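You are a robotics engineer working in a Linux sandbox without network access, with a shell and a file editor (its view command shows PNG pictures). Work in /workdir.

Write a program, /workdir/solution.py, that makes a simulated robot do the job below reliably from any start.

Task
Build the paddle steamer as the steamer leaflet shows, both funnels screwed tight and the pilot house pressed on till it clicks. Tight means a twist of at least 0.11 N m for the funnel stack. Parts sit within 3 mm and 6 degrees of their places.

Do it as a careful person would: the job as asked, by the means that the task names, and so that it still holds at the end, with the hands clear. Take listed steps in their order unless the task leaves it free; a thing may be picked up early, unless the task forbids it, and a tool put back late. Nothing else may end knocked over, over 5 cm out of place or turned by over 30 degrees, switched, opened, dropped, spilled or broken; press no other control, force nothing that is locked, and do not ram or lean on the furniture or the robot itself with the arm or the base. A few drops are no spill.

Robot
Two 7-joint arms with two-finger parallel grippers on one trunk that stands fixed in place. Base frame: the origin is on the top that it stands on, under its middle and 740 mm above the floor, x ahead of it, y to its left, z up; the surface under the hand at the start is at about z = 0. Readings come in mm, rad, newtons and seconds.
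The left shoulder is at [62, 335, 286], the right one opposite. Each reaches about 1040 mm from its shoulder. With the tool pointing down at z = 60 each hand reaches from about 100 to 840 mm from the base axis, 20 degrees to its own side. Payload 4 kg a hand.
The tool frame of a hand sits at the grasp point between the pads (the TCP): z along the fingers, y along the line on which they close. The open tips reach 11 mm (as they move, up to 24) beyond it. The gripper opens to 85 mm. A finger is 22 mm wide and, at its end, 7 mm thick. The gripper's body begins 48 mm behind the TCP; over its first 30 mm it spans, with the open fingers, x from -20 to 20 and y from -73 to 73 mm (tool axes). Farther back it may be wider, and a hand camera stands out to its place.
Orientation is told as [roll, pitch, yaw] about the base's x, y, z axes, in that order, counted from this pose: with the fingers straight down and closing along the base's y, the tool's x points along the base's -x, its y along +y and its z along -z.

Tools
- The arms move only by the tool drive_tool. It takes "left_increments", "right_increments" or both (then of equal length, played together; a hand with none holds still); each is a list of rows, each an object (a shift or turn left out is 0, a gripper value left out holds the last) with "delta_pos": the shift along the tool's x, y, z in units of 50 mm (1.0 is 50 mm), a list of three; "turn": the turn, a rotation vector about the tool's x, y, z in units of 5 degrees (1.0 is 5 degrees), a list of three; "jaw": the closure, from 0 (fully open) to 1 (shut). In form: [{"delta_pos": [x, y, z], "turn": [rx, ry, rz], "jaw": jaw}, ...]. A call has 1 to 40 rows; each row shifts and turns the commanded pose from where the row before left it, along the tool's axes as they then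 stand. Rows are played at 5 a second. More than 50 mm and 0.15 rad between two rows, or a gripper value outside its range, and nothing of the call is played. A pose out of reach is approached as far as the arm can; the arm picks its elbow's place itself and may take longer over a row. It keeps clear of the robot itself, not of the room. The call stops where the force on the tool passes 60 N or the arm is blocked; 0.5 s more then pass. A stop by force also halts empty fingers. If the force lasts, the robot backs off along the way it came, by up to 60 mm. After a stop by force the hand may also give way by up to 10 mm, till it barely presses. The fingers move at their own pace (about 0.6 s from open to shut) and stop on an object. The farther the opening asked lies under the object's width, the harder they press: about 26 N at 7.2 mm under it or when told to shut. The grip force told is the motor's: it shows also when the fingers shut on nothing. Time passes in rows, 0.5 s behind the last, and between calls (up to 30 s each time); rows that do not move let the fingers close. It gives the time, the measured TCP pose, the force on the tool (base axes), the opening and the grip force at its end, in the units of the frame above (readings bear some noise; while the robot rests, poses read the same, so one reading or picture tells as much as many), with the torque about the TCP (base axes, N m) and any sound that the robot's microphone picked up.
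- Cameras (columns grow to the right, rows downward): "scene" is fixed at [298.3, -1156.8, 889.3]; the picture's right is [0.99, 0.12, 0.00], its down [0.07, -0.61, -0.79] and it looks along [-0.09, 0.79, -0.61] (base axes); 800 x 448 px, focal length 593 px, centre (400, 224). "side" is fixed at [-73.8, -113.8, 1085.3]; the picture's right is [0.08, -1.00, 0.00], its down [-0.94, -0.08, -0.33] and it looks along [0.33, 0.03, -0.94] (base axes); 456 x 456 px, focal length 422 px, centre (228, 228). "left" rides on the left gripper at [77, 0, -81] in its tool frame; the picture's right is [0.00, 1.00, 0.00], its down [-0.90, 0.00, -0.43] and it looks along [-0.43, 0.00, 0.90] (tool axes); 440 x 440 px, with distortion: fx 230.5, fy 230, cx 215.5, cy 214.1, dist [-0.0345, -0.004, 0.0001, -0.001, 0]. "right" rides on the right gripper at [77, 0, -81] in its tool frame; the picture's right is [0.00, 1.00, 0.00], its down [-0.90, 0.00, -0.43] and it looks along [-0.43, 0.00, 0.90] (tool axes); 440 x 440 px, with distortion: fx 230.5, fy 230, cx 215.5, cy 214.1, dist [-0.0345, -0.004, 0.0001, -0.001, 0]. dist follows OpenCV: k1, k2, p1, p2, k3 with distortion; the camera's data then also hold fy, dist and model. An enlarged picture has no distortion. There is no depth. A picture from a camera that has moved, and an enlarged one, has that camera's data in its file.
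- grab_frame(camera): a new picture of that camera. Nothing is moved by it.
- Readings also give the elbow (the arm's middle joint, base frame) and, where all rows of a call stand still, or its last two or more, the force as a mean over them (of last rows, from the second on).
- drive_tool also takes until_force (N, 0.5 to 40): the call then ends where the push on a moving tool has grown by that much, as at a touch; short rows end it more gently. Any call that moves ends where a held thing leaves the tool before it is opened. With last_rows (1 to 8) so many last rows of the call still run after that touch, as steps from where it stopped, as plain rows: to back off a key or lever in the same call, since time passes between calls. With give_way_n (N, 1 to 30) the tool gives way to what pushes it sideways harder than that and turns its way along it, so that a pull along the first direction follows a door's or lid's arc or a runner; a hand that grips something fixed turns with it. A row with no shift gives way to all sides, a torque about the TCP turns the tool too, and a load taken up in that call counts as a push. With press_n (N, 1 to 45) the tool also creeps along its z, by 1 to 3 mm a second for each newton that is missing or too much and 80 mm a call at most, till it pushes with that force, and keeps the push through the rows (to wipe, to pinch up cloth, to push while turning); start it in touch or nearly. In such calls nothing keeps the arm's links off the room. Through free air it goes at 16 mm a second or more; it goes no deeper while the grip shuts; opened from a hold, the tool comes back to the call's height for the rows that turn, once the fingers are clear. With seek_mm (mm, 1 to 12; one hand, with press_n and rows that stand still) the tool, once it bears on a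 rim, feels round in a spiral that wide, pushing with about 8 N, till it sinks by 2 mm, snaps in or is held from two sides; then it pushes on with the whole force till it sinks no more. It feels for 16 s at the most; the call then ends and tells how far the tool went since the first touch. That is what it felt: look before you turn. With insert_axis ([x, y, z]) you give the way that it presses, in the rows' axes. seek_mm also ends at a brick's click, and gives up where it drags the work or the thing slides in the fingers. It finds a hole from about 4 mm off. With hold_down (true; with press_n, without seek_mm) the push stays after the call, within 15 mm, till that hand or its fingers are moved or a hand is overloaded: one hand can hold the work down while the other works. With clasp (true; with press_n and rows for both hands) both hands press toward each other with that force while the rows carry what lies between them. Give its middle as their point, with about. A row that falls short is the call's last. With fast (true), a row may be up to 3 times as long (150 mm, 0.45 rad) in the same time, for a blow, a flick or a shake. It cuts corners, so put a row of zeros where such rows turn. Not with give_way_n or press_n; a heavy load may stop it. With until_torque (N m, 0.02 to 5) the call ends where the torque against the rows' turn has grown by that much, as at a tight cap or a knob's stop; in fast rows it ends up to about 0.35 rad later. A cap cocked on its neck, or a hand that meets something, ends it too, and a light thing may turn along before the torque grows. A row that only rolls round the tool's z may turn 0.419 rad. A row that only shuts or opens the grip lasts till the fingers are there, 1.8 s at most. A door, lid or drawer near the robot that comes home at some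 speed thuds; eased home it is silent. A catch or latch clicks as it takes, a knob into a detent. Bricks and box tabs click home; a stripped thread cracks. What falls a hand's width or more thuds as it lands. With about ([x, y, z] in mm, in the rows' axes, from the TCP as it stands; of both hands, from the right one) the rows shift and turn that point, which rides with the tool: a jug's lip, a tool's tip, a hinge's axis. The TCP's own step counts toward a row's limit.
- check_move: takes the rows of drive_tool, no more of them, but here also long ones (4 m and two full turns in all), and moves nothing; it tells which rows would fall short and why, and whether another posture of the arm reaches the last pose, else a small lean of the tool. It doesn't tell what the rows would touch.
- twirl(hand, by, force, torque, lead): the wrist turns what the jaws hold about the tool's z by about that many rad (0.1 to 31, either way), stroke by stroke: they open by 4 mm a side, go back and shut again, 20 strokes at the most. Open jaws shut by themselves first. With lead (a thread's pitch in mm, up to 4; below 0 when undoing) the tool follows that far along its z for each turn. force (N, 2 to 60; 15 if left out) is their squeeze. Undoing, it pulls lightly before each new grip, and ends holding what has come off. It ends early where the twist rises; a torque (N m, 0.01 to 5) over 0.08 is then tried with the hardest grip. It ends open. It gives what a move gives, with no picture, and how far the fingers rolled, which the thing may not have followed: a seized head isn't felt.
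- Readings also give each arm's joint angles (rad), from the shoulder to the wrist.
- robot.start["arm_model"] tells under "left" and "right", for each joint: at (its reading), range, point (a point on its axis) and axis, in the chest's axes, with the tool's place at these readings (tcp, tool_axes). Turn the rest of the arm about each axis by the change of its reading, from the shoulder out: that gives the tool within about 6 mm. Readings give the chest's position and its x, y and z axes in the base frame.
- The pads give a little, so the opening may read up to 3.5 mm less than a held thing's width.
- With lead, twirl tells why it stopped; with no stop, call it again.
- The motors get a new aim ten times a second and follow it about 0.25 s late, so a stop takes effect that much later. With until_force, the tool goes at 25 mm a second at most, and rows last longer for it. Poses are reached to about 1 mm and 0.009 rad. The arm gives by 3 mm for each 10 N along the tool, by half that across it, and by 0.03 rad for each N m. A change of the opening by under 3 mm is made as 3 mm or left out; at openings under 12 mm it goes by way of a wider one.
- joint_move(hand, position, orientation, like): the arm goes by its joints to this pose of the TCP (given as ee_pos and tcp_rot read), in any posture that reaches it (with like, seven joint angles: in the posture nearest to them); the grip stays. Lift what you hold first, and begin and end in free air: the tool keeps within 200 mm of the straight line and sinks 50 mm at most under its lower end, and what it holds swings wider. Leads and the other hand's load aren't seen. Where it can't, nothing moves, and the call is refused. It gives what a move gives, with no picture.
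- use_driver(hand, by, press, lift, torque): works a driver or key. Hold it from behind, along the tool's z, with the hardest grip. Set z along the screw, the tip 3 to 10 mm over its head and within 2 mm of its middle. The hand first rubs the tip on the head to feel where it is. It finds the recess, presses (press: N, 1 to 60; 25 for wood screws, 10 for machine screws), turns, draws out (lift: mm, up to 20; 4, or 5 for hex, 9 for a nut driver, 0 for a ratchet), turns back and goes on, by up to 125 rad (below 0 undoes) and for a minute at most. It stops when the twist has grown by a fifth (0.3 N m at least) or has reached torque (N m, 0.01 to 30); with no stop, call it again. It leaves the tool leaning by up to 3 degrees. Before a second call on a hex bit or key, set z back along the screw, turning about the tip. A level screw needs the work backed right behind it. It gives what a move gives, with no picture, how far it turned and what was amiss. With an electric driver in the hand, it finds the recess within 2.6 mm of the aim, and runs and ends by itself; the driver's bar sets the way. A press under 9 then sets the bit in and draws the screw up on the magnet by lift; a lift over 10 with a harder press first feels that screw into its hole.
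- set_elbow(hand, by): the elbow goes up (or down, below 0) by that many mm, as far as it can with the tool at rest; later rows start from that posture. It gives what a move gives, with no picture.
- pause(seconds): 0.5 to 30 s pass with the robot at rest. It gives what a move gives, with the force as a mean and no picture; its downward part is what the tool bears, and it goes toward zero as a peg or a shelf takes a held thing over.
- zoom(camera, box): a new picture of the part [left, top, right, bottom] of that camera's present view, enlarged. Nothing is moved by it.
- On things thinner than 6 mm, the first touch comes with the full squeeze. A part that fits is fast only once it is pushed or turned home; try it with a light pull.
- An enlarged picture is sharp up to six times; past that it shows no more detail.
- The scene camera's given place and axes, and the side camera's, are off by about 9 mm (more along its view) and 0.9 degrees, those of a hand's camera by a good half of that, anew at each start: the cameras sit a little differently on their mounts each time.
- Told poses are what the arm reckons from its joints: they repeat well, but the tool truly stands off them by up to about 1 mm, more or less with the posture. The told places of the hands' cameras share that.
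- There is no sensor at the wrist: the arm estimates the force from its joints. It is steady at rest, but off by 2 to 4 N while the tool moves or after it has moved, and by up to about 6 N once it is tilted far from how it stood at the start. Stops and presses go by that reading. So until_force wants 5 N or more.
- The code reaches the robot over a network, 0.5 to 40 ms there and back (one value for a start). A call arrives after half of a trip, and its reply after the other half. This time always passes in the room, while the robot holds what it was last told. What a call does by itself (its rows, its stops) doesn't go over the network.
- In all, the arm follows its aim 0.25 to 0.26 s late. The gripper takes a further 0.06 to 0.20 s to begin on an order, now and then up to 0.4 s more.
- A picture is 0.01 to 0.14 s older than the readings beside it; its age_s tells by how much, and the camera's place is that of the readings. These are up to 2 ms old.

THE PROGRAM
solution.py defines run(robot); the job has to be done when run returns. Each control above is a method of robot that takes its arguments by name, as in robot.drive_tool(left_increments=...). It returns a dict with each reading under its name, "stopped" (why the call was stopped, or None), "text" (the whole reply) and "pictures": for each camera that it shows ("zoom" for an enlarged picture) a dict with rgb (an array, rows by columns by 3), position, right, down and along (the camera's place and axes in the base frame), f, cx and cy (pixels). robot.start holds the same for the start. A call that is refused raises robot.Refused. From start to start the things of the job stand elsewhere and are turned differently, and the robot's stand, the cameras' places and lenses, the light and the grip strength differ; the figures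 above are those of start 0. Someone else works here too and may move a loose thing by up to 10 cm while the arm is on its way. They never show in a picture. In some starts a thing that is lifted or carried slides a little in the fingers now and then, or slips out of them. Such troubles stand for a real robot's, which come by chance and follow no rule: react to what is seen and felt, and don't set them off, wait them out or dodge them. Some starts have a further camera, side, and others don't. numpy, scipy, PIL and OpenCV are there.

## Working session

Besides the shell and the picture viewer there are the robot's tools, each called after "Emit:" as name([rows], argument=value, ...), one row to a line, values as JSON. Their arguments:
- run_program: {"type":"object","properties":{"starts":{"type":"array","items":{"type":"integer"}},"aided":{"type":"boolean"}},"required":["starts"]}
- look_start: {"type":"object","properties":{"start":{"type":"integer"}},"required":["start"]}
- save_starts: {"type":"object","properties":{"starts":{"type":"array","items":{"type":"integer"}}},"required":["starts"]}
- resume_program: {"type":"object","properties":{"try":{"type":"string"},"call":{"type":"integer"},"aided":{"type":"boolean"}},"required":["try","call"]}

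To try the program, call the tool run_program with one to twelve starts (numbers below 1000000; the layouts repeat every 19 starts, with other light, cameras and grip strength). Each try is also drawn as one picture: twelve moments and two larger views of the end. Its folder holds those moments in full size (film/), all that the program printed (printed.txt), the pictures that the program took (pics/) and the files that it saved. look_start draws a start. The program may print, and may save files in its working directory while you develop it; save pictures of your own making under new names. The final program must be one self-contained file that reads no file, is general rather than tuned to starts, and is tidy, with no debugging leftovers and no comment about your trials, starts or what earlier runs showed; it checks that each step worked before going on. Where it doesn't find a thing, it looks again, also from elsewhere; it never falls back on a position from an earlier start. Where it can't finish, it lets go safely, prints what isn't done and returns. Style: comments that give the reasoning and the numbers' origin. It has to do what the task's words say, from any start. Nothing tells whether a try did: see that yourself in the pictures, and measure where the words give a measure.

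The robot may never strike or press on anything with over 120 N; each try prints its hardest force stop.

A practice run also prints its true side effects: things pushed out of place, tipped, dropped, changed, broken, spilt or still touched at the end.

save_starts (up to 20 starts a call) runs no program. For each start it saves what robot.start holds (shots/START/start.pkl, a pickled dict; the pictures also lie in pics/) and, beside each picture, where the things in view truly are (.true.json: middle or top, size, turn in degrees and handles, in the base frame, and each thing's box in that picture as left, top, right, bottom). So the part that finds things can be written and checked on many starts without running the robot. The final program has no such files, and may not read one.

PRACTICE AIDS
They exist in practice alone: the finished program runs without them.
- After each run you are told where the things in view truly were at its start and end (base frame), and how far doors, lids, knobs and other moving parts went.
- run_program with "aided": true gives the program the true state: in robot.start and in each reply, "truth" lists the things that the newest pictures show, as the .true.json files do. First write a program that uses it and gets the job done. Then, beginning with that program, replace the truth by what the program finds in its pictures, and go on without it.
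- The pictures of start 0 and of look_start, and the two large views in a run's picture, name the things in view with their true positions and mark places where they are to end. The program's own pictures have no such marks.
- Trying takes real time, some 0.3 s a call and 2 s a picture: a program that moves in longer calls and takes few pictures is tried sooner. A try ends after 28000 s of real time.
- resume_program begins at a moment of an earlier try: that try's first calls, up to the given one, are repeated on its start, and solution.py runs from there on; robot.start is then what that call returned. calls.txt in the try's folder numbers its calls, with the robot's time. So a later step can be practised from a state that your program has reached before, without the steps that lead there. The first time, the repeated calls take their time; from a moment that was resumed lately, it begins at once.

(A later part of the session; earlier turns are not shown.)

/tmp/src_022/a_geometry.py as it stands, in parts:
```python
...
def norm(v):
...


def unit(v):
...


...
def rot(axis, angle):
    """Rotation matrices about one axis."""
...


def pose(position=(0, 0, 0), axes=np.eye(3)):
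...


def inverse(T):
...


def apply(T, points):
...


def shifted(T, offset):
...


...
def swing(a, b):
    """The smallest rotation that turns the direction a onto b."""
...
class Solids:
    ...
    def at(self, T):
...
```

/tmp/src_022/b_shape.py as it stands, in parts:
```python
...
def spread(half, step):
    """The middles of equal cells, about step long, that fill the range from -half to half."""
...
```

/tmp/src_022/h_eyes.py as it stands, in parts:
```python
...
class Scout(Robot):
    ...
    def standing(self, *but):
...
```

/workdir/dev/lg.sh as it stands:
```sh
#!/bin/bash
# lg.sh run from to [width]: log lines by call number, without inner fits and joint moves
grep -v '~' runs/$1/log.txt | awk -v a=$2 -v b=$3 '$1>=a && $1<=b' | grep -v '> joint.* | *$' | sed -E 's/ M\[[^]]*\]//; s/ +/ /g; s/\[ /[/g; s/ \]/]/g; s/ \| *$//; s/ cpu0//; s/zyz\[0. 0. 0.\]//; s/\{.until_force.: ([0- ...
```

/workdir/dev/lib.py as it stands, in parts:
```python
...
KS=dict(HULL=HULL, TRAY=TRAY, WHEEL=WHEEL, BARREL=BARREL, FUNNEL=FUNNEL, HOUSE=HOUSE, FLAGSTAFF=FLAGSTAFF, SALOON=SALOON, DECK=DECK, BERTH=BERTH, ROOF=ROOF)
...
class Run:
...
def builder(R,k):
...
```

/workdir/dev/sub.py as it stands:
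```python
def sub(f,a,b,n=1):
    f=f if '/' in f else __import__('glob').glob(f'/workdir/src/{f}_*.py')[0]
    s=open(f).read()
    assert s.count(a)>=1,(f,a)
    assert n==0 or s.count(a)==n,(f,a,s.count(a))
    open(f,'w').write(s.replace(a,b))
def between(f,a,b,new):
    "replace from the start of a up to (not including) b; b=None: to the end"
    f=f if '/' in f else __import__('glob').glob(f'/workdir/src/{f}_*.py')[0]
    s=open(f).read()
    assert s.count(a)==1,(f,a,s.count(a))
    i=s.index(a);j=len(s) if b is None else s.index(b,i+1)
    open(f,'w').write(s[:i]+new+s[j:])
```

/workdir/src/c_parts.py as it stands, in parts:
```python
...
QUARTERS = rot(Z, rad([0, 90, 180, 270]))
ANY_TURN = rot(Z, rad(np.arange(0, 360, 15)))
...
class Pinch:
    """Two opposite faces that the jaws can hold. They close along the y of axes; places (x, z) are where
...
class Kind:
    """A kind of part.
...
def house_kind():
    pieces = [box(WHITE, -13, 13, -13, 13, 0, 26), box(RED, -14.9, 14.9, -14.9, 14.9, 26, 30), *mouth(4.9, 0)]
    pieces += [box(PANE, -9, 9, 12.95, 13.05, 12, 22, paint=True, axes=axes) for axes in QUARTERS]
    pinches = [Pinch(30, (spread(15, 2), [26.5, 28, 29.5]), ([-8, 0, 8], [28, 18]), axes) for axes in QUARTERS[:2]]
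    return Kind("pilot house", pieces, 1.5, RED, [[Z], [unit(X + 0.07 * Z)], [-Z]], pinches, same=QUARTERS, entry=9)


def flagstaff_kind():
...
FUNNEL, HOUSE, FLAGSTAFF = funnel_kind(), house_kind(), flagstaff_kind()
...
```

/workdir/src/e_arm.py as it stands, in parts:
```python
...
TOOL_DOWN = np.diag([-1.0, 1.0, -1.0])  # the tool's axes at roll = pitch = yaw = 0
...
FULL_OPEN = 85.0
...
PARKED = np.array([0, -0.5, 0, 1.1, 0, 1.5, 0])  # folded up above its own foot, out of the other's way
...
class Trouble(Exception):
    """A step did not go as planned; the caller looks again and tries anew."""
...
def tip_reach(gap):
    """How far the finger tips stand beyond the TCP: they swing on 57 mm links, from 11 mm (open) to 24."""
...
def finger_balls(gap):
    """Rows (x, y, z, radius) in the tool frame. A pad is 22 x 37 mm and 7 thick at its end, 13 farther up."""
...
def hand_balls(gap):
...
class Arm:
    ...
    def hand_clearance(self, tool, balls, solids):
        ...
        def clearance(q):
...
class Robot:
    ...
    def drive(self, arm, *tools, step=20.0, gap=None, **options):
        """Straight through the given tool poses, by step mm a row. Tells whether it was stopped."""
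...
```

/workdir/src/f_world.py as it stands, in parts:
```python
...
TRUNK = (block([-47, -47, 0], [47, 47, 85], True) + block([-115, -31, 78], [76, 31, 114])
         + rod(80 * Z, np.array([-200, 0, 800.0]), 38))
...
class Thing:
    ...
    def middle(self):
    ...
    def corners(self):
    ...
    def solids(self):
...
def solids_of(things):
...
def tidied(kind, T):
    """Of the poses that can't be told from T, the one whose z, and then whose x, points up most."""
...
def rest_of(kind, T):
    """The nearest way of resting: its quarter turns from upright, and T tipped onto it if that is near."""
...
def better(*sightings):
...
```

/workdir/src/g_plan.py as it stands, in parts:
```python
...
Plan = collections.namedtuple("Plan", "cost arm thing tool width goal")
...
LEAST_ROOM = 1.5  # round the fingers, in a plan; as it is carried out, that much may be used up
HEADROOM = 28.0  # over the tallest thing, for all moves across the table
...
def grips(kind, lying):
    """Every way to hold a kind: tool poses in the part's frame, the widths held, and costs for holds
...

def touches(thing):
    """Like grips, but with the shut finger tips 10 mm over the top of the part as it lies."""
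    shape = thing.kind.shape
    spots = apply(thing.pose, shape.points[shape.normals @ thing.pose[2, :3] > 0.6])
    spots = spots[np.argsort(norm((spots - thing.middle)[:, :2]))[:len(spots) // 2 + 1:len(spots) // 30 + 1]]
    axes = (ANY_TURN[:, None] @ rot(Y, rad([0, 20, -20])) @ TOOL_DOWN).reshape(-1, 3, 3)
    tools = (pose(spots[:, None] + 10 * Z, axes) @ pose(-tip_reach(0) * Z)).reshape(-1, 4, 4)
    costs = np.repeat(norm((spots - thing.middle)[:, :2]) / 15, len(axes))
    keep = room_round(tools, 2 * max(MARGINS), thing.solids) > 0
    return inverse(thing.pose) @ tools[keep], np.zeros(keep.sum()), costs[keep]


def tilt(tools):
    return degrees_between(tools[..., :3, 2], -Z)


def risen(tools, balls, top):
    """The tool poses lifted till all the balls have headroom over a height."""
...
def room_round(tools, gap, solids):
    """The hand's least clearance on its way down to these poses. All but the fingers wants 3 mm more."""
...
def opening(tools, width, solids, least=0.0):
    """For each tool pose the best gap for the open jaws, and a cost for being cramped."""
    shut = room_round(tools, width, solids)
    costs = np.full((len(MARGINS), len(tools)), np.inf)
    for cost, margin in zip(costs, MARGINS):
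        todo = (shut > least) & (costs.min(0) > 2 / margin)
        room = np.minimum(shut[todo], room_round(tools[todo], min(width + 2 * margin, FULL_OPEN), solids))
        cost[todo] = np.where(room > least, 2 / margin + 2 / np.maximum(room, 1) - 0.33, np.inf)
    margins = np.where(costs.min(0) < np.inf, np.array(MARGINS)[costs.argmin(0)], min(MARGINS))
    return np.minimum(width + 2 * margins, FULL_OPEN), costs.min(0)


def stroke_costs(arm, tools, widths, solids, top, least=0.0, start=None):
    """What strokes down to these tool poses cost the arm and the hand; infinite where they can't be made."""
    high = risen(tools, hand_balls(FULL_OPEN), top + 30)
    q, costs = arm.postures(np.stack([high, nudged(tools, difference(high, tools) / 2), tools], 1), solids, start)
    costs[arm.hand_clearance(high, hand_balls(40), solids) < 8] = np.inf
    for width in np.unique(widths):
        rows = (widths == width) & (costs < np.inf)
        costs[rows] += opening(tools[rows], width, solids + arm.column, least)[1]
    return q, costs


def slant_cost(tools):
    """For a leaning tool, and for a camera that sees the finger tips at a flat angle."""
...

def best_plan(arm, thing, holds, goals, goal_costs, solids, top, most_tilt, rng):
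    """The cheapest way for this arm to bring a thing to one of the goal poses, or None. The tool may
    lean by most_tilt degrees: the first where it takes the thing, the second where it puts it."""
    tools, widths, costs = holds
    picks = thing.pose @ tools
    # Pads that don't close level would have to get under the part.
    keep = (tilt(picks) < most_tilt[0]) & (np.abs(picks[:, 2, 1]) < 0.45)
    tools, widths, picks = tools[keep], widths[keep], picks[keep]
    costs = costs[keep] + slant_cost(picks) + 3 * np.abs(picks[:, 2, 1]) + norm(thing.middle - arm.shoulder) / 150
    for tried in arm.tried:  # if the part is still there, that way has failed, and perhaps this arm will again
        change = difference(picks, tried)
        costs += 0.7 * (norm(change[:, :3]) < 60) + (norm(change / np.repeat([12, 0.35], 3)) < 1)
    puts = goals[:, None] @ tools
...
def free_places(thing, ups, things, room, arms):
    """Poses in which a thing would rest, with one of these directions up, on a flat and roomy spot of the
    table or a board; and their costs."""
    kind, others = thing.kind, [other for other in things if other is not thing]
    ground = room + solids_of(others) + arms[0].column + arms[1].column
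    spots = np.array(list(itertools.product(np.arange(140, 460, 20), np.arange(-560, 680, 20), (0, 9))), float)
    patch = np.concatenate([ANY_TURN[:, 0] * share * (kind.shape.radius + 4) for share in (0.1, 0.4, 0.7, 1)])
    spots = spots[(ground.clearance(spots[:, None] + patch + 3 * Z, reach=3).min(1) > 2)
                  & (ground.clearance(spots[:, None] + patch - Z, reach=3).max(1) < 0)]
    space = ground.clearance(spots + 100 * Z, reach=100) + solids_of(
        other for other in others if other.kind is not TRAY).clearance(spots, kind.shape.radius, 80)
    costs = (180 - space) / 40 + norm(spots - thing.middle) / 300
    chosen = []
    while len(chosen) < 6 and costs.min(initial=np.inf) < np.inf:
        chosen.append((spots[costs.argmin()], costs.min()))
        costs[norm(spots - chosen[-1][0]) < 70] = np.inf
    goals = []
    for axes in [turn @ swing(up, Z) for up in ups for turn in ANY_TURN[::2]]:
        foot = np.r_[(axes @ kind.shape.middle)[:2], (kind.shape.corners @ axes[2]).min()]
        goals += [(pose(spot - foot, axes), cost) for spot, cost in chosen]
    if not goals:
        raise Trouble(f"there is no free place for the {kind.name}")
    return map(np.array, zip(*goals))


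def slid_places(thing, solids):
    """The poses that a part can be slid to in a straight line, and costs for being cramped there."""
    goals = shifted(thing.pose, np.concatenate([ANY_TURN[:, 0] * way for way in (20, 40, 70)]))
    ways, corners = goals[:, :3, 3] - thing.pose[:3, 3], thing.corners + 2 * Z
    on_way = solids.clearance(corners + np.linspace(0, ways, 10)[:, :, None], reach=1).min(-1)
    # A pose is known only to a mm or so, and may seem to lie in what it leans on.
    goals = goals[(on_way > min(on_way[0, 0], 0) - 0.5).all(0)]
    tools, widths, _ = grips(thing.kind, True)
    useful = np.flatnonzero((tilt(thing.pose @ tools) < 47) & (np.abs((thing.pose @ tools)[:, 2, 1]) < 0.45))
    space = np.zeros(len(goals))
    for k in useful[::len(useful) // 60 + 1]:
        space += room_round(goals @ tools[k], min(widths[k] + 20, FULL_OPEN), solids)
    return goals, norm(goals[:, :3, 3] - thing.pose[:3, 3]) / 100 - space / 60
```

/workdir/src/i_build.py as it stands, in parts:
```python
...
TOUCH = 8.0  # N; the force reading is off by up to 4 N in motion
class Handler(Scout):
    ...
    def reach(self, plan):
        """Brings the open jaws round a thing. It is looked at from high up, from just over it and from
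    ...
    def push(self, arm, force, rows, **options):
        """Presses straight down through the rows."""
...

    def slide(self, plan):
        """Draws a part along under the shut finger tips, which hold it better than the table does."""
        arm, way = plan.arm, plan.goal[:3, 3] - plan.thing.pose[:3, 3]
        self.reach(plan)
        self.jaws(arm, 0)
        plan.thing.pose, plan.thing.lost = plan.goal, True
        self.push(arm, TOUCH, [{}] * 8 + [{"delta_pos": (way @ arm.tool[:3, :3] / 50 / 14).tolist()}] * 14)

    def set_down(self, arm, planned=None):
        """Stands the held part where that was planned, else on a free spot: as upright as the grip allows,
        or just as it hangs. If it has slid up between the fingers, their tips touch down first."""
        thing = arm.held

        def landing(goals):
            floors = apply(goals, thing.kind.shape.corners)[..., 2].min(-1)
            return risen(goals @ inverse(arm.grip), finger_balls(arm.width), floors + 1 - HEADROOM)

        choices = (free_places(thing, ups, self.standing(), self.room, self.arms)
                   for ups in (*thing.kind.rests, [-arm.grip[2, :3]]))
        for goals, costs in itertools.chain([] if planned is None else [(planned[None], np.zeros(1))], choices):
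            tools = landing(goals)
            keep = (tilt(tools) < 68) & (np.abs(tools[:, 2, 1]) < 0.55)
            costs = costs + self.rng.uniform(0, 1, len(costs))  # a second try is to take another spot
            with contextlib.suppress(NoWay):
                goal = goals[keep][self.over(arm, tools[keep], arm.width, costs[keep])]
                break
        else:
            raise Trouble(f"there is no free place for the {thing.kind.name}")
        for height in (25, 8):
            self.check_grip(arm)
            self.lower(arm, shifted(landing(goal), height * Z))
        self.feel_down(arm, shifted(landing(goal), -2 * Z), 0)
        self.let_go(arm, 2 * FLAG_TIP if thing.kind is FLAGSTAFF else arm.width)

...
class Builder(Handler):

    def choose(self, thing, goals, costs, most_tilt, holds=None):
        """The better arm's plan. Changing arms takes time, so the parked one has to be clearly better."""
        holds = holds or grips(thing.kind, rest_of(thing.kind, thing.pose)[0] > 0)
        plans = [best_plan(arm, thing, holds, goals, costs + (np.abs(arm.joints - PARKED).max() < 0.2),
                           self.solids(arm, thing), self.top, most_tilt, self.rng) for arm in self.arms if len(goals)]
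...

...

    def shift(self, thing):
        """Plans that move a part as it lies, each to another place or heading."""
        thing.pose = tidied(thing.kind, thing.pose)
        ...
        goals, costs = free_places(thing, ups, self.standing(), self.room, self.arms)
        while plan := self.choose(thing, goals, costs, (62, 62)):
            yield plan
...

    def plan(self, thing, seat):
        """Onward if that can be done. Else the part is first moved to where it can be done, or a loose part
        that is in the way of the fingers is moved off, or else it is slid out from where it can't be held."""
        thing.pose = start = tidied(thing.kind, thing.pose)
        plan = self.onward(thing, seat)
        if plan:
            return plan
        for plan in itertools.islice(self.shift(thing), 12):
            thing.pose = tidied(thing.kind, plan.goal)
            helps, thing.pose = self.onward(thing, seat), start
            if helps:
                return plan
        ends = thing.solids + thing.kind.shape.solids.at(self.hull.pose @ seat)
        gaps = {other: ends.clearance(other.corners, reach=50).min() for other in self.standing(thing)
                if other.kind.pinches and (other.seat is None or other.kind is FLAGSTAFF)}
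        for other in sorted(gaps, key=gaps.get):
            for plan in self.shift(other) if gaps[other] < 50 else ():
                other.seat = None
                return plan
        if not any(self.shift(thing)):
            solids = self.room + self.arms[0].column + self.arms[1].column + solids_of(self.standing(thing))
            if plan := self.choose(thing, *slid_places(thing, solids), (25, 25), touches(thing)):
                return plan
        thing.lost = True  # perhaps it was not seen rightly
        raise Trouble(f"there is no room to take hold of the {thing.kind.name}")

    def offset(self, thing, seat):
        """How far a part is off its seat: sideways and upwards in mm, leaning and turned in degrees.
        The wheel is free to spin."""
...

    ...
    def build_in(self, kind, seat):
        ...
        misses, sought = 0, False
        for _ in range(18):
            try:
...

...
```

```bash
cd /workdir && dev/lg.sh 023_start106 742 757 170 | grep -vE 'offset|# ' | tail -16; echo; dev/lg.sh 023_start106 783 796 170 | grep -vE 'offset|# | fit ' | tail -9; echo;  dev/lg.sh 023_start106 820 828 170 | grep -vE 'offset|# ' | tail -12
```

```text
 750 1394.9 e2503 fit FLAGSTAFF v327-329 span4 moved[1.18 4.09 0.31 -0.02 0.23 -0.06] share 0.39 merit 0.00 4:0.63 7:0.71
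 750 1394.9 e2504 fit FLAGSTAFF v327-329 span4 moved[1.14 1.31 -3.63 -13.25 23.35 -2.27] share 0.91 merit 1.37 4:0.88 7:0.98
 750 1394.9 e2505 fit FLAGSTAFF v327-329 span2 moved[-2.91 1.99 1.3 -0.31 -0.18 -0.68] share 0.64 merit 1.01 4:0.87 7:0.54
 750 1394.9 e2506 fit FLAGSTAFF v327-329 span2 moved[-1.5 0. -0. -0. 0.01 0.] share 0.93 merit 1.38 4:0.88 7:0.95
 750 1394.9 e2507 fit FLAGSTAFF v327-329 span2 moved[-1.48 3.64 1.52 -0.36 -0.21 -0.69] share 0.64 merit 1.01 4:0.87 7:0.53
 750 1394.9 e2508 fit FLAGSTAFF v327-329 span2 moved[-0. 1.5 -0. -0. 0.01 -0.] share 0.93 merit 1.38 4:0.88 7:0.95
 750 1394.9 e2509 fit FLAGSTAFF v327-329 span2 moved[-0.12 2.34 1.42 -0.3 -0.19 -0.7] share 0.66 merit 1.03 4:0.87 7:0.57
 750 1394.9 e2510 fit FLAGSTAFF v327-329 span2 moved[1.5 -0. -0.01 -0.02 0.02 -0.] share 0.93 merit 1.38 4:0.88 7:0.95
 750 1394.9 e2511 fit FLAGSTAFF v327-329 span2 moved[-1.63 0.85 1.39 -0.3 -0.18 -0.69] share 0.66 merit 1.04 4:0.87 7:0.57
 750 1394.9 e2512 fit FLAGSTAFF v327-329 span2 moved[-0. -1.5 -0. -0.02 0.02 -0.] share 0.93 merit 1.38 4:0.88 7:0.95
 751 1400.2 > drive l 1 [201.7 -270.5 36.7] tilt40 gap4.8/31 F[-0.8 0.3 -0.4] err[-0.24 0.78 0.75]
 752 1400.2 e2514+20 grip FLAGSTAFF change [4.56 -0.12 3.5 7.88 7.51 -5.13] share 0.67 best 0.78
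 753 1402.6 > drive l 4 [200.9 -270.4 51.4] tilt40 gap4.8/32 F[1.4 0.8 -0.2] err[-1.04 0.88 0.45]
 754 1404.0 > drive l 8 [200.8 -270.5 149.6] tilt40 gap0.0/24 F[0.9 1.5 -1.7] err[-1.14 0.78 -58.92] STOP stopped in row 6 (left hand): the held thing left the tool; the 
 754 1404.0 !! pick_up Trouble the flagstaff slipped out of the fingers s3
 755 1405.1 > drive l 3 [201.1 -270.6 202.4] tilt40 gap0.0/24 F[1.5 -1.1 -0.9] err[0.3 -0.1 0.07]

 784 1479.6 > drive l 1 [225. -304.3 197.7] tilt6 gap85.0/0 F[0.4 0.2 0.3] err[-0.4 1.1 -0.56]
 788 1493.9 > drive l 29 u12 [203. -268.5 58.6] tilt47 gap20.8/0 F[0. -1.6 0.9] err[0.28 0.25 -0.06]
 790 1497.7 > drive l 6 u12 [203.3 -268.3 35.2] tilt47 gap20.8/0 F[0.1 1.2 0.6] err[0.49 0.27 0.03]
 792 1501.5 > drive l 1 [203.2 -268.2 35.5] tilt47 gap4.8/31 F[0.4 0.7 1.1] err[0.39 0.37 0.33]
 793 1501.5 e2841+20 grip FLAGSTAFF change [-0.09 -2.16 -0.34 0.03 -0.55 0.02] share 0.60 best 0.79
 794 1503.4 > drive l 4 [203.5 -267.7 50.1] tilt47 gap4.8/31 F[-0.2 -0.8 0.5] err[0.69 0.87 -0.07]
 795 1505.6 > drive l 8 [203.2 -268.4 203.9] tilt47 gap4.8/32 F[0.4 1.1 -1.3] err[0.39 0.17 0.06]
 796 1509.9 > joint l 0 [286.9 -73. 341.2] tilt31 gap0.0/28 F[-0.3 1.6 -1.1] STOP stopped (left hand): the held thing left the tool; the commanded pose is now the measure
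 796 1509.9 !! set_down Trouble the flagstaff slipped out of the fingers s4

 826 1594.4 e3195 fit FLAGSTAFF v350-352 span2 moved[0.08 -0.97 -0.93 0.07 0.29 0.73] share 0.72 merit 1.12 4:0.81 7:0.83
 826 1594.4 e3196 fit FLAGSTAFF v350-352 span2 moved[-1.5 0.01 -0.03 -0. -0.02 -0.01] share 0.88 merit 1.33 4:0.83 7:0.96
 826 1594.4 e3197 fit FLAGSTAFF v350-352 span2 moved[1.53 0.52 -1.02 0.07 0.28 0.74] share 0.71 merit 1.12 4:0.80 7:0.83
 826 1594.4 e3198 fit FLAGSTAFF v350-352 span2 moved[-0. 1.52 -0.03 -0.04 0. -0.01] share 0.88 merit 1.33 4:0.83 7:0.96
 826 1594.4 e3199 fit FLAGSTAFF v350-352 span2 moved[3.25 -0.97 -0.64 0.07 0.29 0.73] share 0.71 merit 1.12 4:0.80 7:0.83
 826 1594.4 e3200 fit FLAGSTAFF v350-352 span2 moved[1.48 0.02 -0.03 0.02 -0.01 -0.01] share 0.88 merit 1.33 4:0.83 7:0.96
 826 1594.4 e3201 fit FLAGSTAFF v350-352 span2 moved[1.58 -2.49 -0.93 0.07 0.28 0.75] share 0.71 merit 1.12 4:0.80 7:0.83
 826 1594.4 e3202 fit FLAGSTAFF v350-352 span2 moved[-0.03 -1.48 -0.04 -0.03 0.02 -0.01] share 0.88 merit 1.33 4:0.83 7:0.96
 827 1598.8 > drive l 1 [263.6 -7.6 29.5] tilt19 gap0.0/25 F[0.4 2. 3.2] err[1.42 -0.49 1.98]
 828 1599.7 > drive l 1 [262.4 -7.3 28.2] tilt19 gap10.0/0 F[-1.7 0.1 -0.5] err[0.22 -0.19 0.68]
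 828 1599.7 !! pick_up Trouble the jaws did not close well on the flagstaff s5
 828 1599.7 = plan plan FLAGSTAFF left cost 10.4 w0.0 tip[-1.4 -11.7 34.8] tilt95 [264.5 64.5 8.4] zyz[-30.6 95. -92.3] cpu5
```

```bash
cd /workdir && pkill -f t7.py; python3 - <<'EOF'
import sys; sys.path.insert(0,'dev')
from sub import *
between('g','def touches(thing):','def tilt(tools):','')
between('g','def slid_places(',None,'''def flat_top(thing):
    """Spots on the top of a part, if that is wide and level enough to draw it along by."""
    shape = thing.kind.shape
    top = shape.normals @ thing.pose[2, :3] > 0.6
    return apply(thing.pose, shape.points[top & (shape.areas[top].sum() > 3000)])


def slide_ways(thing, solids):
    """The straight ways along which a part is free to slide, and costs for ending cramped or off the table's middle."""
    ways = np.concatenate([ANY_TURN[:, 0] * length for length in (25, 45, 75)])
    on_way = solids.clearance(thing.corners + 2 * Z + np.linspace(0, ways, 10)[:, :, None], reach=1).min(-1)
    ways = ways[(on_way > min(on_way[0, 0], 0) - 0.5).all(0)]  # it may seem to lie a little in what it leans on
    tools, widths, _ = grips(thing.kind, True)
    tools = thing.pose @ tools
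    useful = np.flatnonzero((tilt(tools) < 47) & (np.abs(tools[:, 2, 1]) < 0.45))
    useful = useful[::len(useful) // 60 + 1]
    space = sum(room_round(shifted(tools[k], ways), min(widths[k] + 20, FULL_OPEN), solids) for k in useful)
    return ways, np.abs(thing.middle[0] + ways[:, 0] - 330) / 80 - space / (len(useful) + 1) / 2


def best_slide(arm, thing, ways, way_costs, solids, top, rng, count=5000):
    """The best of many random ways for this arm to slide a part along with its shut finger tips, or None.
    They draw a flat part along by its top. Any other would roll or tip under them, and is pushed from behind."""
    k, spots, floor = rng.integers(len(ways), size=count), flat_top(thing), thing.corners[:, 2].min()
    way, angles = ways[k], rng.random((3, count))
    if len(spots):
        tips = rng.choice(spots, count) + 10 * Z
        costs = norm((tips - thing.middle)[:, :2]) / 15
    else:
        run_up, aside = rng.uniform(0, 30, (count, 1)), rng.normal(0, 5, (count, 1))
        rear = (unit(way) @ (thing.corners - thing.middle).T).min(1)[:, None] - 10 - run_up
        tips = (thing.middle + rear * unit(way) + aside * np.cross(Z, unit(way))) * [1, 1, 0] + floor * Z
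        way, costs = way + run_up * unit(way), (run_up / 30 + np.abs(aside) / 5)[:, 0]
    axes = rot(Z, 2 * np.pi * angles[0]) @ rot(Y, 1.1 * angles[1]) @ rot(Z, 2 * np.pi * angles[2]) @ TOOL_DOWN
    starts = risen(pose(tips, axes) @ pose(-tip_reach(0) * Z), finger_balls(0), floor + 2.5 - HEADROOM)
    keep = room_round(starts, 0, thing.solids) > 2
    for share in np.linspace(0, 1, 6):
        keep[keep] = room_round(shifted(starts[keep], share * way[keep]), 0, solids) > LEAST_ROOM
    starts, way, costs, widths = starts[keep], way[keep], (costs + way_costs[k])[keep], np.zeros(keep.sum())
    q, more = stroke_costs(arm, starts, widths, solids, top, LEAST_ROOM)
    costs += more + slant_cost(starts) / 2 + stroke_costs(arm, shifted(starts, way), widths, solids, top, 0, q)[1]
    if np.isfinite(costs).any():
        k = costs.argmin()
        return Plan(costs[k], arm, thing, inverse(thing.pose) @ starts[k], 0, shifted(thing.pose, way[k]))
    return None
''')
sub('g','''def best_plan(arm, thing, holds, goals,''','''def best_plan(arm, thing, goals,''')
sub('g','''    tools, widths, costs = holds
''','''    tools, widths, costs = grips(thing.kind, rest_of(thing.kind, thing.pose)[0] > 0)
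''')
sub('g','''    return np.minimum(width + 2 * margins, FULL_OPEN), costs.min(0)
''','''    return np.minimum(width + 2 * margins, FULL_OPEN) * (width > 0), costs.min(0)
''')
sub('g','''    costs[arm.hand_clearance(high, hand_balls(40), solids) < 8] = np.inf
''','''    costs[arm.hand_clearance(high, hand_balls(40), solids) < 8] = np.inf
    for share in (0.2, 0.4, 0.6, 0.8):  # the trunk's plate overhangs the table
        costs[arm.hand_clearance(tools + share * (high - tools), hand_balls(40), TRUNK) < 0] = np.inf
''')
between('i','    def choose(','    def shift(','''    def choose(self, planner, thing, goals, costs, *more):
        """The better arm's plan. Changing arms takes time, so the parked one has to be clearly better."""
        plans = [planner(arm, thing, goals, costs + (np.abs(arm.joints - PARKED).max() < 0.2), self.solids(arm, thing),
                         self.top, self.rng, *more) for arm in self.arms if len(goals)]
        return min(filter(None, plans), key=lambda plan: plan.cost, default=None)

    def onward(self, thing, seat):
        """A plan that stands a part more nearly upright, or else takes it straight to its seat."""
        kind = thing.kind
        rank = rest_of(kind, thing.pose)[0]
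        for ups in kind.rests[:rank]:
            if plan := self.choose(best_plan, thing, *free_places(thing, ups, self.standing(), self.room, self.arms)):
                return plan
        goals = self.hull.pose @ seat @ kind.seatings
        most_tilt = 62 if rank else 47, 1 if kind is FUNNEL else 47
        plan = self.choose(best_plan, thing, goals, np.zeros(len(goals)), most_tilt)
        return plan and plan._replace(goal=None)

''')
sub('i','self.choose(thing, goals, costs, (62, 62)):','self.choose(best_plan, thing, goals, costs):')
sub('g','solids, top, most_tilt, rng):','solids, top, rng, most_tilt=(62, 62)):')
sub('i','self.choose(thing, *slid_places(thing, solids), (25, 25), touches(thing)):','self.choose(best_slide, thing, *slide_ways(thing, solids)):')
between('i','    def slide(','    def set_down(','''    def slide(self, plan):
        """Pushes a part along with the shut finger tips, or draws it: they hold it better than the table does."""
        arm, thing, way = plan.arm, plan.thing, plan.goal[:3, 3] - plan.thing.pose[:3, 3]
        self.reach(plan)
        thing.pose, thing.lost = plan.goal, True
        if len(flat_top(thing)):
            self.push(arm, TOUCH, [{}] * 8 + [{"delta_pos": (way @ arm.tool[:3, :3] / 50 / 14).tolist()}] * 14)
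        else:
            self.drive(arm, shifted(arm.aim, way), step=5, until_force=2 * TOUCH)
            self.drive(arm, shifted(arm.aim, -8 * unit(way)))

''')
sub('i','for _ in range(18):','for _ in range(30):')
sub('c','''for axes in QUARTERS[:2]]
    return Kind("pilot house"''','''for axes in QUARTERS[:2]]
    pinches += [Pinch(26, (spread(13, 2), spread(11, 2) + 11), ([-6, 0, 6], [6, 12]), axes, lying=True)
                for axes in QUARTERS[:2]]
    return Kind("pilot house"''')
EOF
export OMP_NUM_THREADS=1 OPENBLAS_NUM_THREADS=1
python3 dev/t6.py 022_start87 1 ROOF; python3 dev/t6.py 023_start100 3 BARREL; python3 dev/t6.py 023_start102 5 WHEEL; python3 dev/t6.py 023_start105 3 ROOF; python3 dev/t6.py 023_start106 7 FLAGSTAFF; for s in 110 118 129 130 135 136 139 175 222 289 303 340 428 113; do timeout 200 python3 dev/t7.py $s 1; done
```

```text
roof l cnan w0 t39>39 r0 d75 | roof l c7.8 w56 t0 7s
FAIL 5s
padd l c17.9 w0 t46>46 r0 d75 | salo l c10.2 w52 t15>15 r0 d459 | padd l c6.7 w0 t15>15 r0 d75 | padd l c5.6 w48 t0 5s
roof l c7.6 w56 t15>15 r1 d269 | roof l c9.8 w56 t45 8s
FAIL 6s
110 L11 pilo r2 at[296. -31.  15.] hull[29. 65. 15.] pilo r c11.6 w26 t45>49 r1 d79 | pilo r c10.6 w30 t41>45 r0 d20 | pilo l c6.3 w30 t0 2s
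118 L7 pilo r2 at[ 99. 443.  15.] hull[ 256. -228.   15.] pilo l c8.5 w26 t30>30 r2 d133 | pilo l c10.2 w26 t45>49 r1 d23 | pilo l c10.7 w30 t41>45 r0 d20 | pilo l c6.3 w30 t15 5s
129 L10 prom r1 at[232. 466.  91.] hull[106. 380.  92.] FAIL 0s
130 L13 prom r2 at[179. 205.  30.] hull[  27. -151.   30.] prom l c12.1 w8 t30>60 r1 d68 | prom l c9.2 w60 t45 1s
135 L9 roof r2 at[387. 284.  28.] hull[-126.  -82.   28.] roof l c13.6 w8 t30>60 r1 d244 | roof l c9.1 w56 t45 4s
136 L18 barr r1 at[123. 360.  11.] hull[-240.  119.   11.] barr l c19.3 w0 t59>59 r1 d99 | barr l c10.3 w22 t45>45 r0 d18 | barr l c7.7 w22 t30 8s
139 L8 prom r1 at[194.  86.  82.] hull[ 29. -95.  83.] prom l c9.3 w60 t45 4s
175 L14 roof r2 at[157. 443.  28.] hull[154. 445.  28.] roof l c39.7 w0 t52>52 r2 d83 | roof l c36.1 w0 t57>57 r2 d35 | roof l c27.9 w0 t54>54 r2 d43 | roof l c28.9 w0 t30>30 r2 d33 | roof l c35.7 w0 t48>48 r2 d32 | roof l c33.5 w0 t61>61 r2 d25 | roof l c35.7 w0 t60>60 r2 d29 | LOOP 23s
222 L7 prom r2 at[253.  19.  30.] hull[-74.  80.  30.] FAIL 0s
289 L12 flag r0 at[105. 278.  35.] hull[-335. -172.   35.] FAIL 5s
303 L7 padd r1 at[118. -33.  32.] hull[ 23. 188.  32.] bert l c9.1 w42 t0>0 r0 d396 | bert l c6.9 w42 t0>0 r0 d0 | bert l c6.9 w42 t0>0 r0 d0 | bert l c6.9 w42 t0>0 r0 d0 | bert l c6.9 w42 t0>0 r0 d0 | bert l c6.9 w42 t0>0 r0 d0 | bert l c6.9 w42 t0>0 r0 d0 | LOOP 21s
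340 L1 flag r0 at[373. 524.  35.] hull[-272. -368.   35.] flag l c15.4 w0 t10>10 r0 d92 | flag l c15.4 w0 t6>6 r0 d62 | flag l c14.8 w0 t5>5 r0 d30 | flag l c14.8 w0 t34>34 r0 d53 | flag l c15.2 w0 t15>15 r0 d49 | flag l c18.3 w0 t7>7 r0 d97 | flag l c17.5 w0 t7>7 r0 d53 | LOOP 19s
428 L5 funn r1 at[ 126. -427.   12.] hull[310. 373.  12.] funn l cnan w0 t32>32 r1 d53 | FAIL 12s
113 L5 barr r1 at[  97. -268.   11.] hull[278. 215.  11.] bert r c9.6 w42 t30>30 r0 d272 | FAIL 10s
```

```bash
cd /workdir && python3 - <<'EOF'
import sys; sys.path.insert(0,'dev')
from sub import *
sub('g','''    q, more = stroke_costs(arm, starts, widths, solids, top, LEAST_ROOM)
    costs += more + slant_cost(starts) / 2 + stroke_costs(arm, shifted(starts, way), widths, solids, top, 0, q)[1]
''','''    for tools in (starts, shifted(starts, way)):
        costs += stroke_costs(arm, tools, widths, solids, top)[1] + slant_cost(tools) / 4
''')
sub('g','share * (kind.shape.radius + 4) for share','share * min(kind.shape.radius + 4, 50) for share')
between('g','    goals = []\n    for axes in [turn','def flat_top','''    axes = np.array([turn @ swing(up, Z) for up in ups for turn in ANY_TURN[::2]])
    feet = np.c_[(axes @ kind.shape.middle)[:, :2], (axes[:, 2] @ kind.shape.corners.T).min(1)]
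    goals = pose(spots[chosen, None] - feet, axes).reshape(-1, 4, 4)
    fringe = apply(goals, kind.shape.corners[::4])[:, :, None] + 8 * QUARTERS[:, 0] + 3 * Z
    keep = ground.clearance(fringe, reach=3).min((1, 2)) > 2
    return goals[keep], np.repeat(costs[chosen], len(axes))[keep]


''')
sub('g','''    chosen = []
    while len(chosen) < 6 and costs.min(initial=np.inf) < np.inf:
        chosen.append((spots[costs.argmin()], costs.min()))
        costs[norm(spots - chosen[-1][0]) < 70] = np.inf
''','''    chosen = []
    for k in np.argsort(costs):
        if len(chosen) < 6 and (norm(spots[chosen] - spots[k]) > 70).all():
            chosen.append(k)
''')
between('i','    def plan(self','    def offset(','''    def plan(self, thing, seat):
        """Onward if that can be done. Else the part is first moved to where it can be done, or a loose part
        that is in the way of the fingers is moved off, or it is slid out from where it can't be held."""
        thing.pose = start = tidied(thing.kind, thing.pose)
        if plan := self.onward(thing, seat):
            return plan
        shifts = 0
        for shifts, plan in enumerate(itertools.islice(self.shift(thing), 12), 1):
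            thing.pose = tidied(thing.kind, plan.goal)
            helps, thing.pose = self.onward(thing, seat), start
            if helps:
                return plan
        ends = thing.solids + thing.kind.shape.solids.at(self.hull.pose @ seat)
        gaps = {other: ends.clearance(other.corners, reach=80).min() for other in self.standing(thing)
                if other.kind.pinches and (other.seat is None or other.kind is FLAGSTAFF)}
        for other in (other for other in sorted(gaps, key=gaps.get) if gaps[other] < 80):
            other.lost = True  # to see how it would go without it
            helps, other.lost = self.onward(thing, seat) or (not shifts and any(self.shift(thing))), False
            for plan in self.shift(other) if helps else ():
                other.seat = None
                return plan
        solids = self.room + self.arms[0].column + self.arms[1].column + solids_of(self.standing(thing))
        if plan := not shifts and self.choose(best_slide, thing, *slide_ways(thing, solids)):
            return plan
        thing.lost = True  # perhaps it was not seen rightly
        raise Trouble(f"there is no room to take hold of the {thing.kind.name}")

''')
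EOF
export OMP_NUM_THREADS=1 OPENBLAS_NUM_THREADS=1
cat > /tmp/d1.py <<'EOF'
import sys; sys.path.insert(0,'/workdir/dev')
from lib import *
R=Run(sys.argv[1]); b=builder(R,int(sys.argv[2])); kind=KS[sys.argv[3]]
th=[t for t in b.things if t.kind is kind and t.seat is None][0]; th.lost=False
solids=b.room+b.arms[0].column+b.arms[1].column+solids_of(b.standing(th))
print(th.middle, th.corners[:,2].min(), solids.clearance(th.corners+2*Z).min(), apply(inverse(b.hull.pose),th.middle[None]))
w,c=slide_ways(th,solids); print(len(w),c.min(initial=99), any(b.shift(th)))
for a in b.arms: print(best_slide(a,th,w,c,b.solids(a,th),b.top,b.rng) is not None)
EOF
python3 /tmp/d1.py 023_start106 7 FLAGSTAFF; python3 /tmp/d1.py 023_start100 3 BARREL;  for s in 129 222 303 428 113; do timeout 200 python3 dev/t7.py $s 1; done
```

```text
[265.07  -5.97   4.14] -1.1047860343413891 0.8952139656585132 [[-16.84  78.07   4.15]]
56 2.6412192255354654 False
False
False
[60.19  0.98 15.21] 0.2098503197810757 1.9009757640834366 [[210.27 -50.84  15.36]]
42 8.844451149868924 False
False
False
129 L10 prom r1 at[232. 466.  91.] hull[106. 380.  92.] prom l c6.8 w60 t15>15 r1 d191 | prom l c12.6 w60 t45 3s
222 L7 prom r2 at[253.  19.  30.] hull[-74.  80.  30.] prom r c13.3 w8 t45>45 r1 d396 | prom l c6.5 w60 t0>0 r1 d81 | prom r c14.2 w60 t60 5s
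303 L7 padd r1 at[118. -33.  32.] hull[ 23. 188.  32.] padd l c16.7 w0 t17>17 r1 d81 | bert r c7.8 w42 t15>15 r0 d100 | padd l c12.8 w48 t5>60 r0 d339 | padd l c12.7 w48 t45 8s
428 L5 funn r1 at[ 126. -427.   12.] hull[310. 373.  12.] funn r c26.9 w0 t47>47 r1 d51 | funn r c20.4 w0 t39>39 r1 d29 | funn r c21.7 w0 t37>37 r1 d36 | funn l c19.8 w0 t26>26 r1 d38 | funn r c23.3 w0 t34>34 r1 d42 | funn l c19.4 w0 t39>39 r1 d89 | funn r c9.4 w53 t30>30 r1 d178 | LOOP 37s
113 L5 barr r1 at[  97. -268.   11.] hull[278. 215.  11.] barr r c35.0 w0 t40>40 r1 d41 | FAIL 14s
```

```bash
cd /workdir && python3 - <<'EOF'
import sys; sys.path.insert(0,'dev')
from sub import *
sub('g','''    for share in (0.2, 0.4, 0.6, 0.8):  # the trunk's plate overhangs the table
        costs[arm.hand_clearance(tools + share * (high - tools), hand_balls(40), TRUNK) < 0] = np.inf
    for width in np.unique(widths):
        rows = (widths == width) & (costs < np.inf)
        costs[rows] += opening(tools[rows], width, solids + arm.column, least)[1]
''','''    for width in np.unique(widths):
        rows = (widths == width) & (costs < np.inf)
        # The trunk's plate and the shoulder overhang the table, so the whole stroke is checked against them.
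        room = arm.hand_clearance(np.linspace(tools[rows], high[rows], 6), hand_balls(width), TRUNK).min(0)
        costs[rows] += np.where(room > 2, opening(tools[rows], width, solids + arm.column, least)[1], np.inf)
''')
sub('g','rng.uniform(0, 30, (count, 1))','rng.uniform(0, 45, (count, 1))')
sub('g','floor + 2.5 - HEADROOM)','max(floor, 0) + rng.uniform(2, 4.5, count) - HEADROOM)')
sub('g','count=5000','count=8000')
EOF
export OMP_NUM_THREADS=1 OPENBLAS_NUM_THREADS=1
python3 dev/t6.py 023_start100 3 BARREL;python3 dev/t6.py 023_start106 7 FLAGSTAFF; python3 dev/t6.py 023_start102 5 WHEEL; python3 dev/t6.py 022_start87 1 ROOF; python3 dev/t6.py 023_start101 0 BARREL;  timeout 200 python3 dev/t7.py 113 1; (nohup python3 dev/t7.py 100 300 > /tmp/bench_a.txt 2>&1 &); timeout 450 python3 dev/t5.py 38 39 40 41 42 43 44 45 46 47 48 49 50 51 52 53 54 55 56 | grep -v again | cut -c1-220
```

```text
FAIL 6s
flag l c7.8 w0 t11>11 r1 d82 | flag l c7.3 w14 t5>0 r1 d57 | flag l c12.0 w5 t35>55 r0 d29 | flag l c6.6 w14 t0 17s
padd l c18.5 w0 t62>62 r0 d75 | padd l c8.7 w0 t24>24 r0 d75 | padd l c5.5 w48 t0 4s
roof l c5.6 w0 t9>9 r0 d45 | roof l c7.6 w56 t0 10s
barr r c13.9 w0 t31>31 r1 d101 | barr r c12.1 w22 t30>60 r0 d82 | barr r c5.8 w22 t0 7s
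113 L5 barr r1 at[  97. -268.   11.] hull[278. 215.  11.] barr l c31.0 w0 t45>45 r1 d55 | FAIL 15s
0 salo:l 9.6 m8 45 | bert:r 8.7 m8 30 | funn:l 8.1 m8 0 9s
1 padd:l*0 9.1 m4 30 | salo:l 8.5 m8 15 | bert:l 11.0 m8 30 | funn:r*1 7.7 m8 15 | funn:l 8.5 m8 0 9s
2 salo:l 8.7 m8 30 | funn:l 8.0 m8 0 8s
3 salo:r 10.7 m8 0 | bert:r 8.8 m8 30 | funn:r*1 6.6 m8 3 | flag:l 10.6 m8 15 9s
4 funn:l*1 6.1 m8 3 9s
5 salo:l 9.6 m8 30 | funn:r*0 7.6 m8 30 | pilo:r*1 6.1 m8 3 20s
6 salo:r 9.6 m8 15 | funn:r*1 6.7 m8 14 | flag:l*0 10.4 m8 15 13s
7 barr:l 8.1 m8 30 | barr:l 9.8 m8 30 | padd:l*0 7.6 m4 16 | salo:l 8.5 m8 15 | funn:r*1 6.9 m8 21 | funn:r*0 7.8 m8 30 | funn:l 8.2 m8 0 15s
8 salo:r 8.8 m8 15 9s
9 funn:l*1 8.6 m8 3 | flag:r*1 9.6 m0 3 | flag:r*1 9.2 m0 12 | flag:r*1 10.9 m0 27 | flag:FAIL 58s
10 padd:l 9.6 m8 30 | salo:l 8.1 m8 30 | funn:r*1 6.2 m8 19 11s
11 padd:l*0 5.8 m8 16 | padd:l 9.6 m8 30 | bert:r 11.4 m8 45 | funn:r*1 5.9 m8 11 | funn:r*0 7.7 m8 30 18s
```

```bash
cd /workdir; ls; ls dev src; wc -l src/*; grep -cE '' /tmp/bench_a.txt; grep -E 'FAIL|LOOP' /tmp/bench_a.txt | cut -c1-220 | head -40; ps aux | grep t7 | head
```

```text
__pycache__
dev
pics
runs
shots
solution.py
src
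start0
v
dev:
appendix.py
base0.py
base1.py
build.py
cal.pkl
collect.py
ev.py
explore_lib.py
gr.py
grall.sh
gv.py
gw.py
handview.py
kin.py
kin0.py
lg.sh
lib.py
list.py
m1.py
m2.pkl
m2.py
m3.pkl
m3.py
m4.py
m5.py
meas.py
meas_models.py
merits.py
mont.py
ortho.py
peg.py
pix.npy
rect.py
refind.py
seats.sh
showsurvey.py
showtag.py
stress.py
sub.py
t1.py
t2.py
t3.py
t4.py
t5.py
t6.py
t7.py
tg.py
tr.sh
why.py
worlds.pkl
x1.py
x2.py

src:
a_geometry.py
b_shape.py
c_parts.py
d_vision.py
e_arm.py
f_world.py
g_plan.py
h_eyes.py
i_build.py
   162 src/a_geometry.py
   172 src/b_shape.py
   189 src/c_parts.py
   291 src/d_vision.py
   314 src/e_arm.py
   210 src/f_world.py
   182 src/g_plan.py
   211 src/h_eyes.py
   475 src/i_build.py
  2206 total
300
113 L5 barr r1 at[  97. -268.   11.] hull[278. 215.  11.] barr l c31.0 w0 t45>45 r1 d55 | FAIL 15s
175 L14 roof r2 at[157. 443.  28.] hull[154. 445.  28.] roof l c38.1 w0 t44>44 r2 d44 | roof l c37.3 w0 t53>53 r2 d91 | roof l c37.5 w0 t55>55 r2 d28 | roof l c34.2 w0 t60>60 r2 d37 | roof l c25.3 w0 t51>51 r2 d44 | roof
254 L5 prom r2 at[524. 614.  30.] hull[-449. -443.   30.] prom l c34.9 w0 t41>41 r2 d46 | prom l c48.7 w0 t45>45 r2 d81 | FAIL 10s
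289 L12 flag r0 at[105. 278.  35.] hull[-335. -172.   35.] FAIL 7s
340 L1 flag r0 at[373. 524.  35.] hull[-272. -368.   35.] flag l c14.2 w0 t2>2 r0 d57 | flag l c14.2 w0 t4>4 r0 d37 | flag l c15.0 w0 t4>4 r0 d59 | flag l c15.0 w0 t12>12 r0 d71 | flag l c14.5 w0 t20>20 r0 d60 | flag l c
agent    10047  0.0  0.0   4320  2672 ?        S    12:24   0:00 grep t7
```

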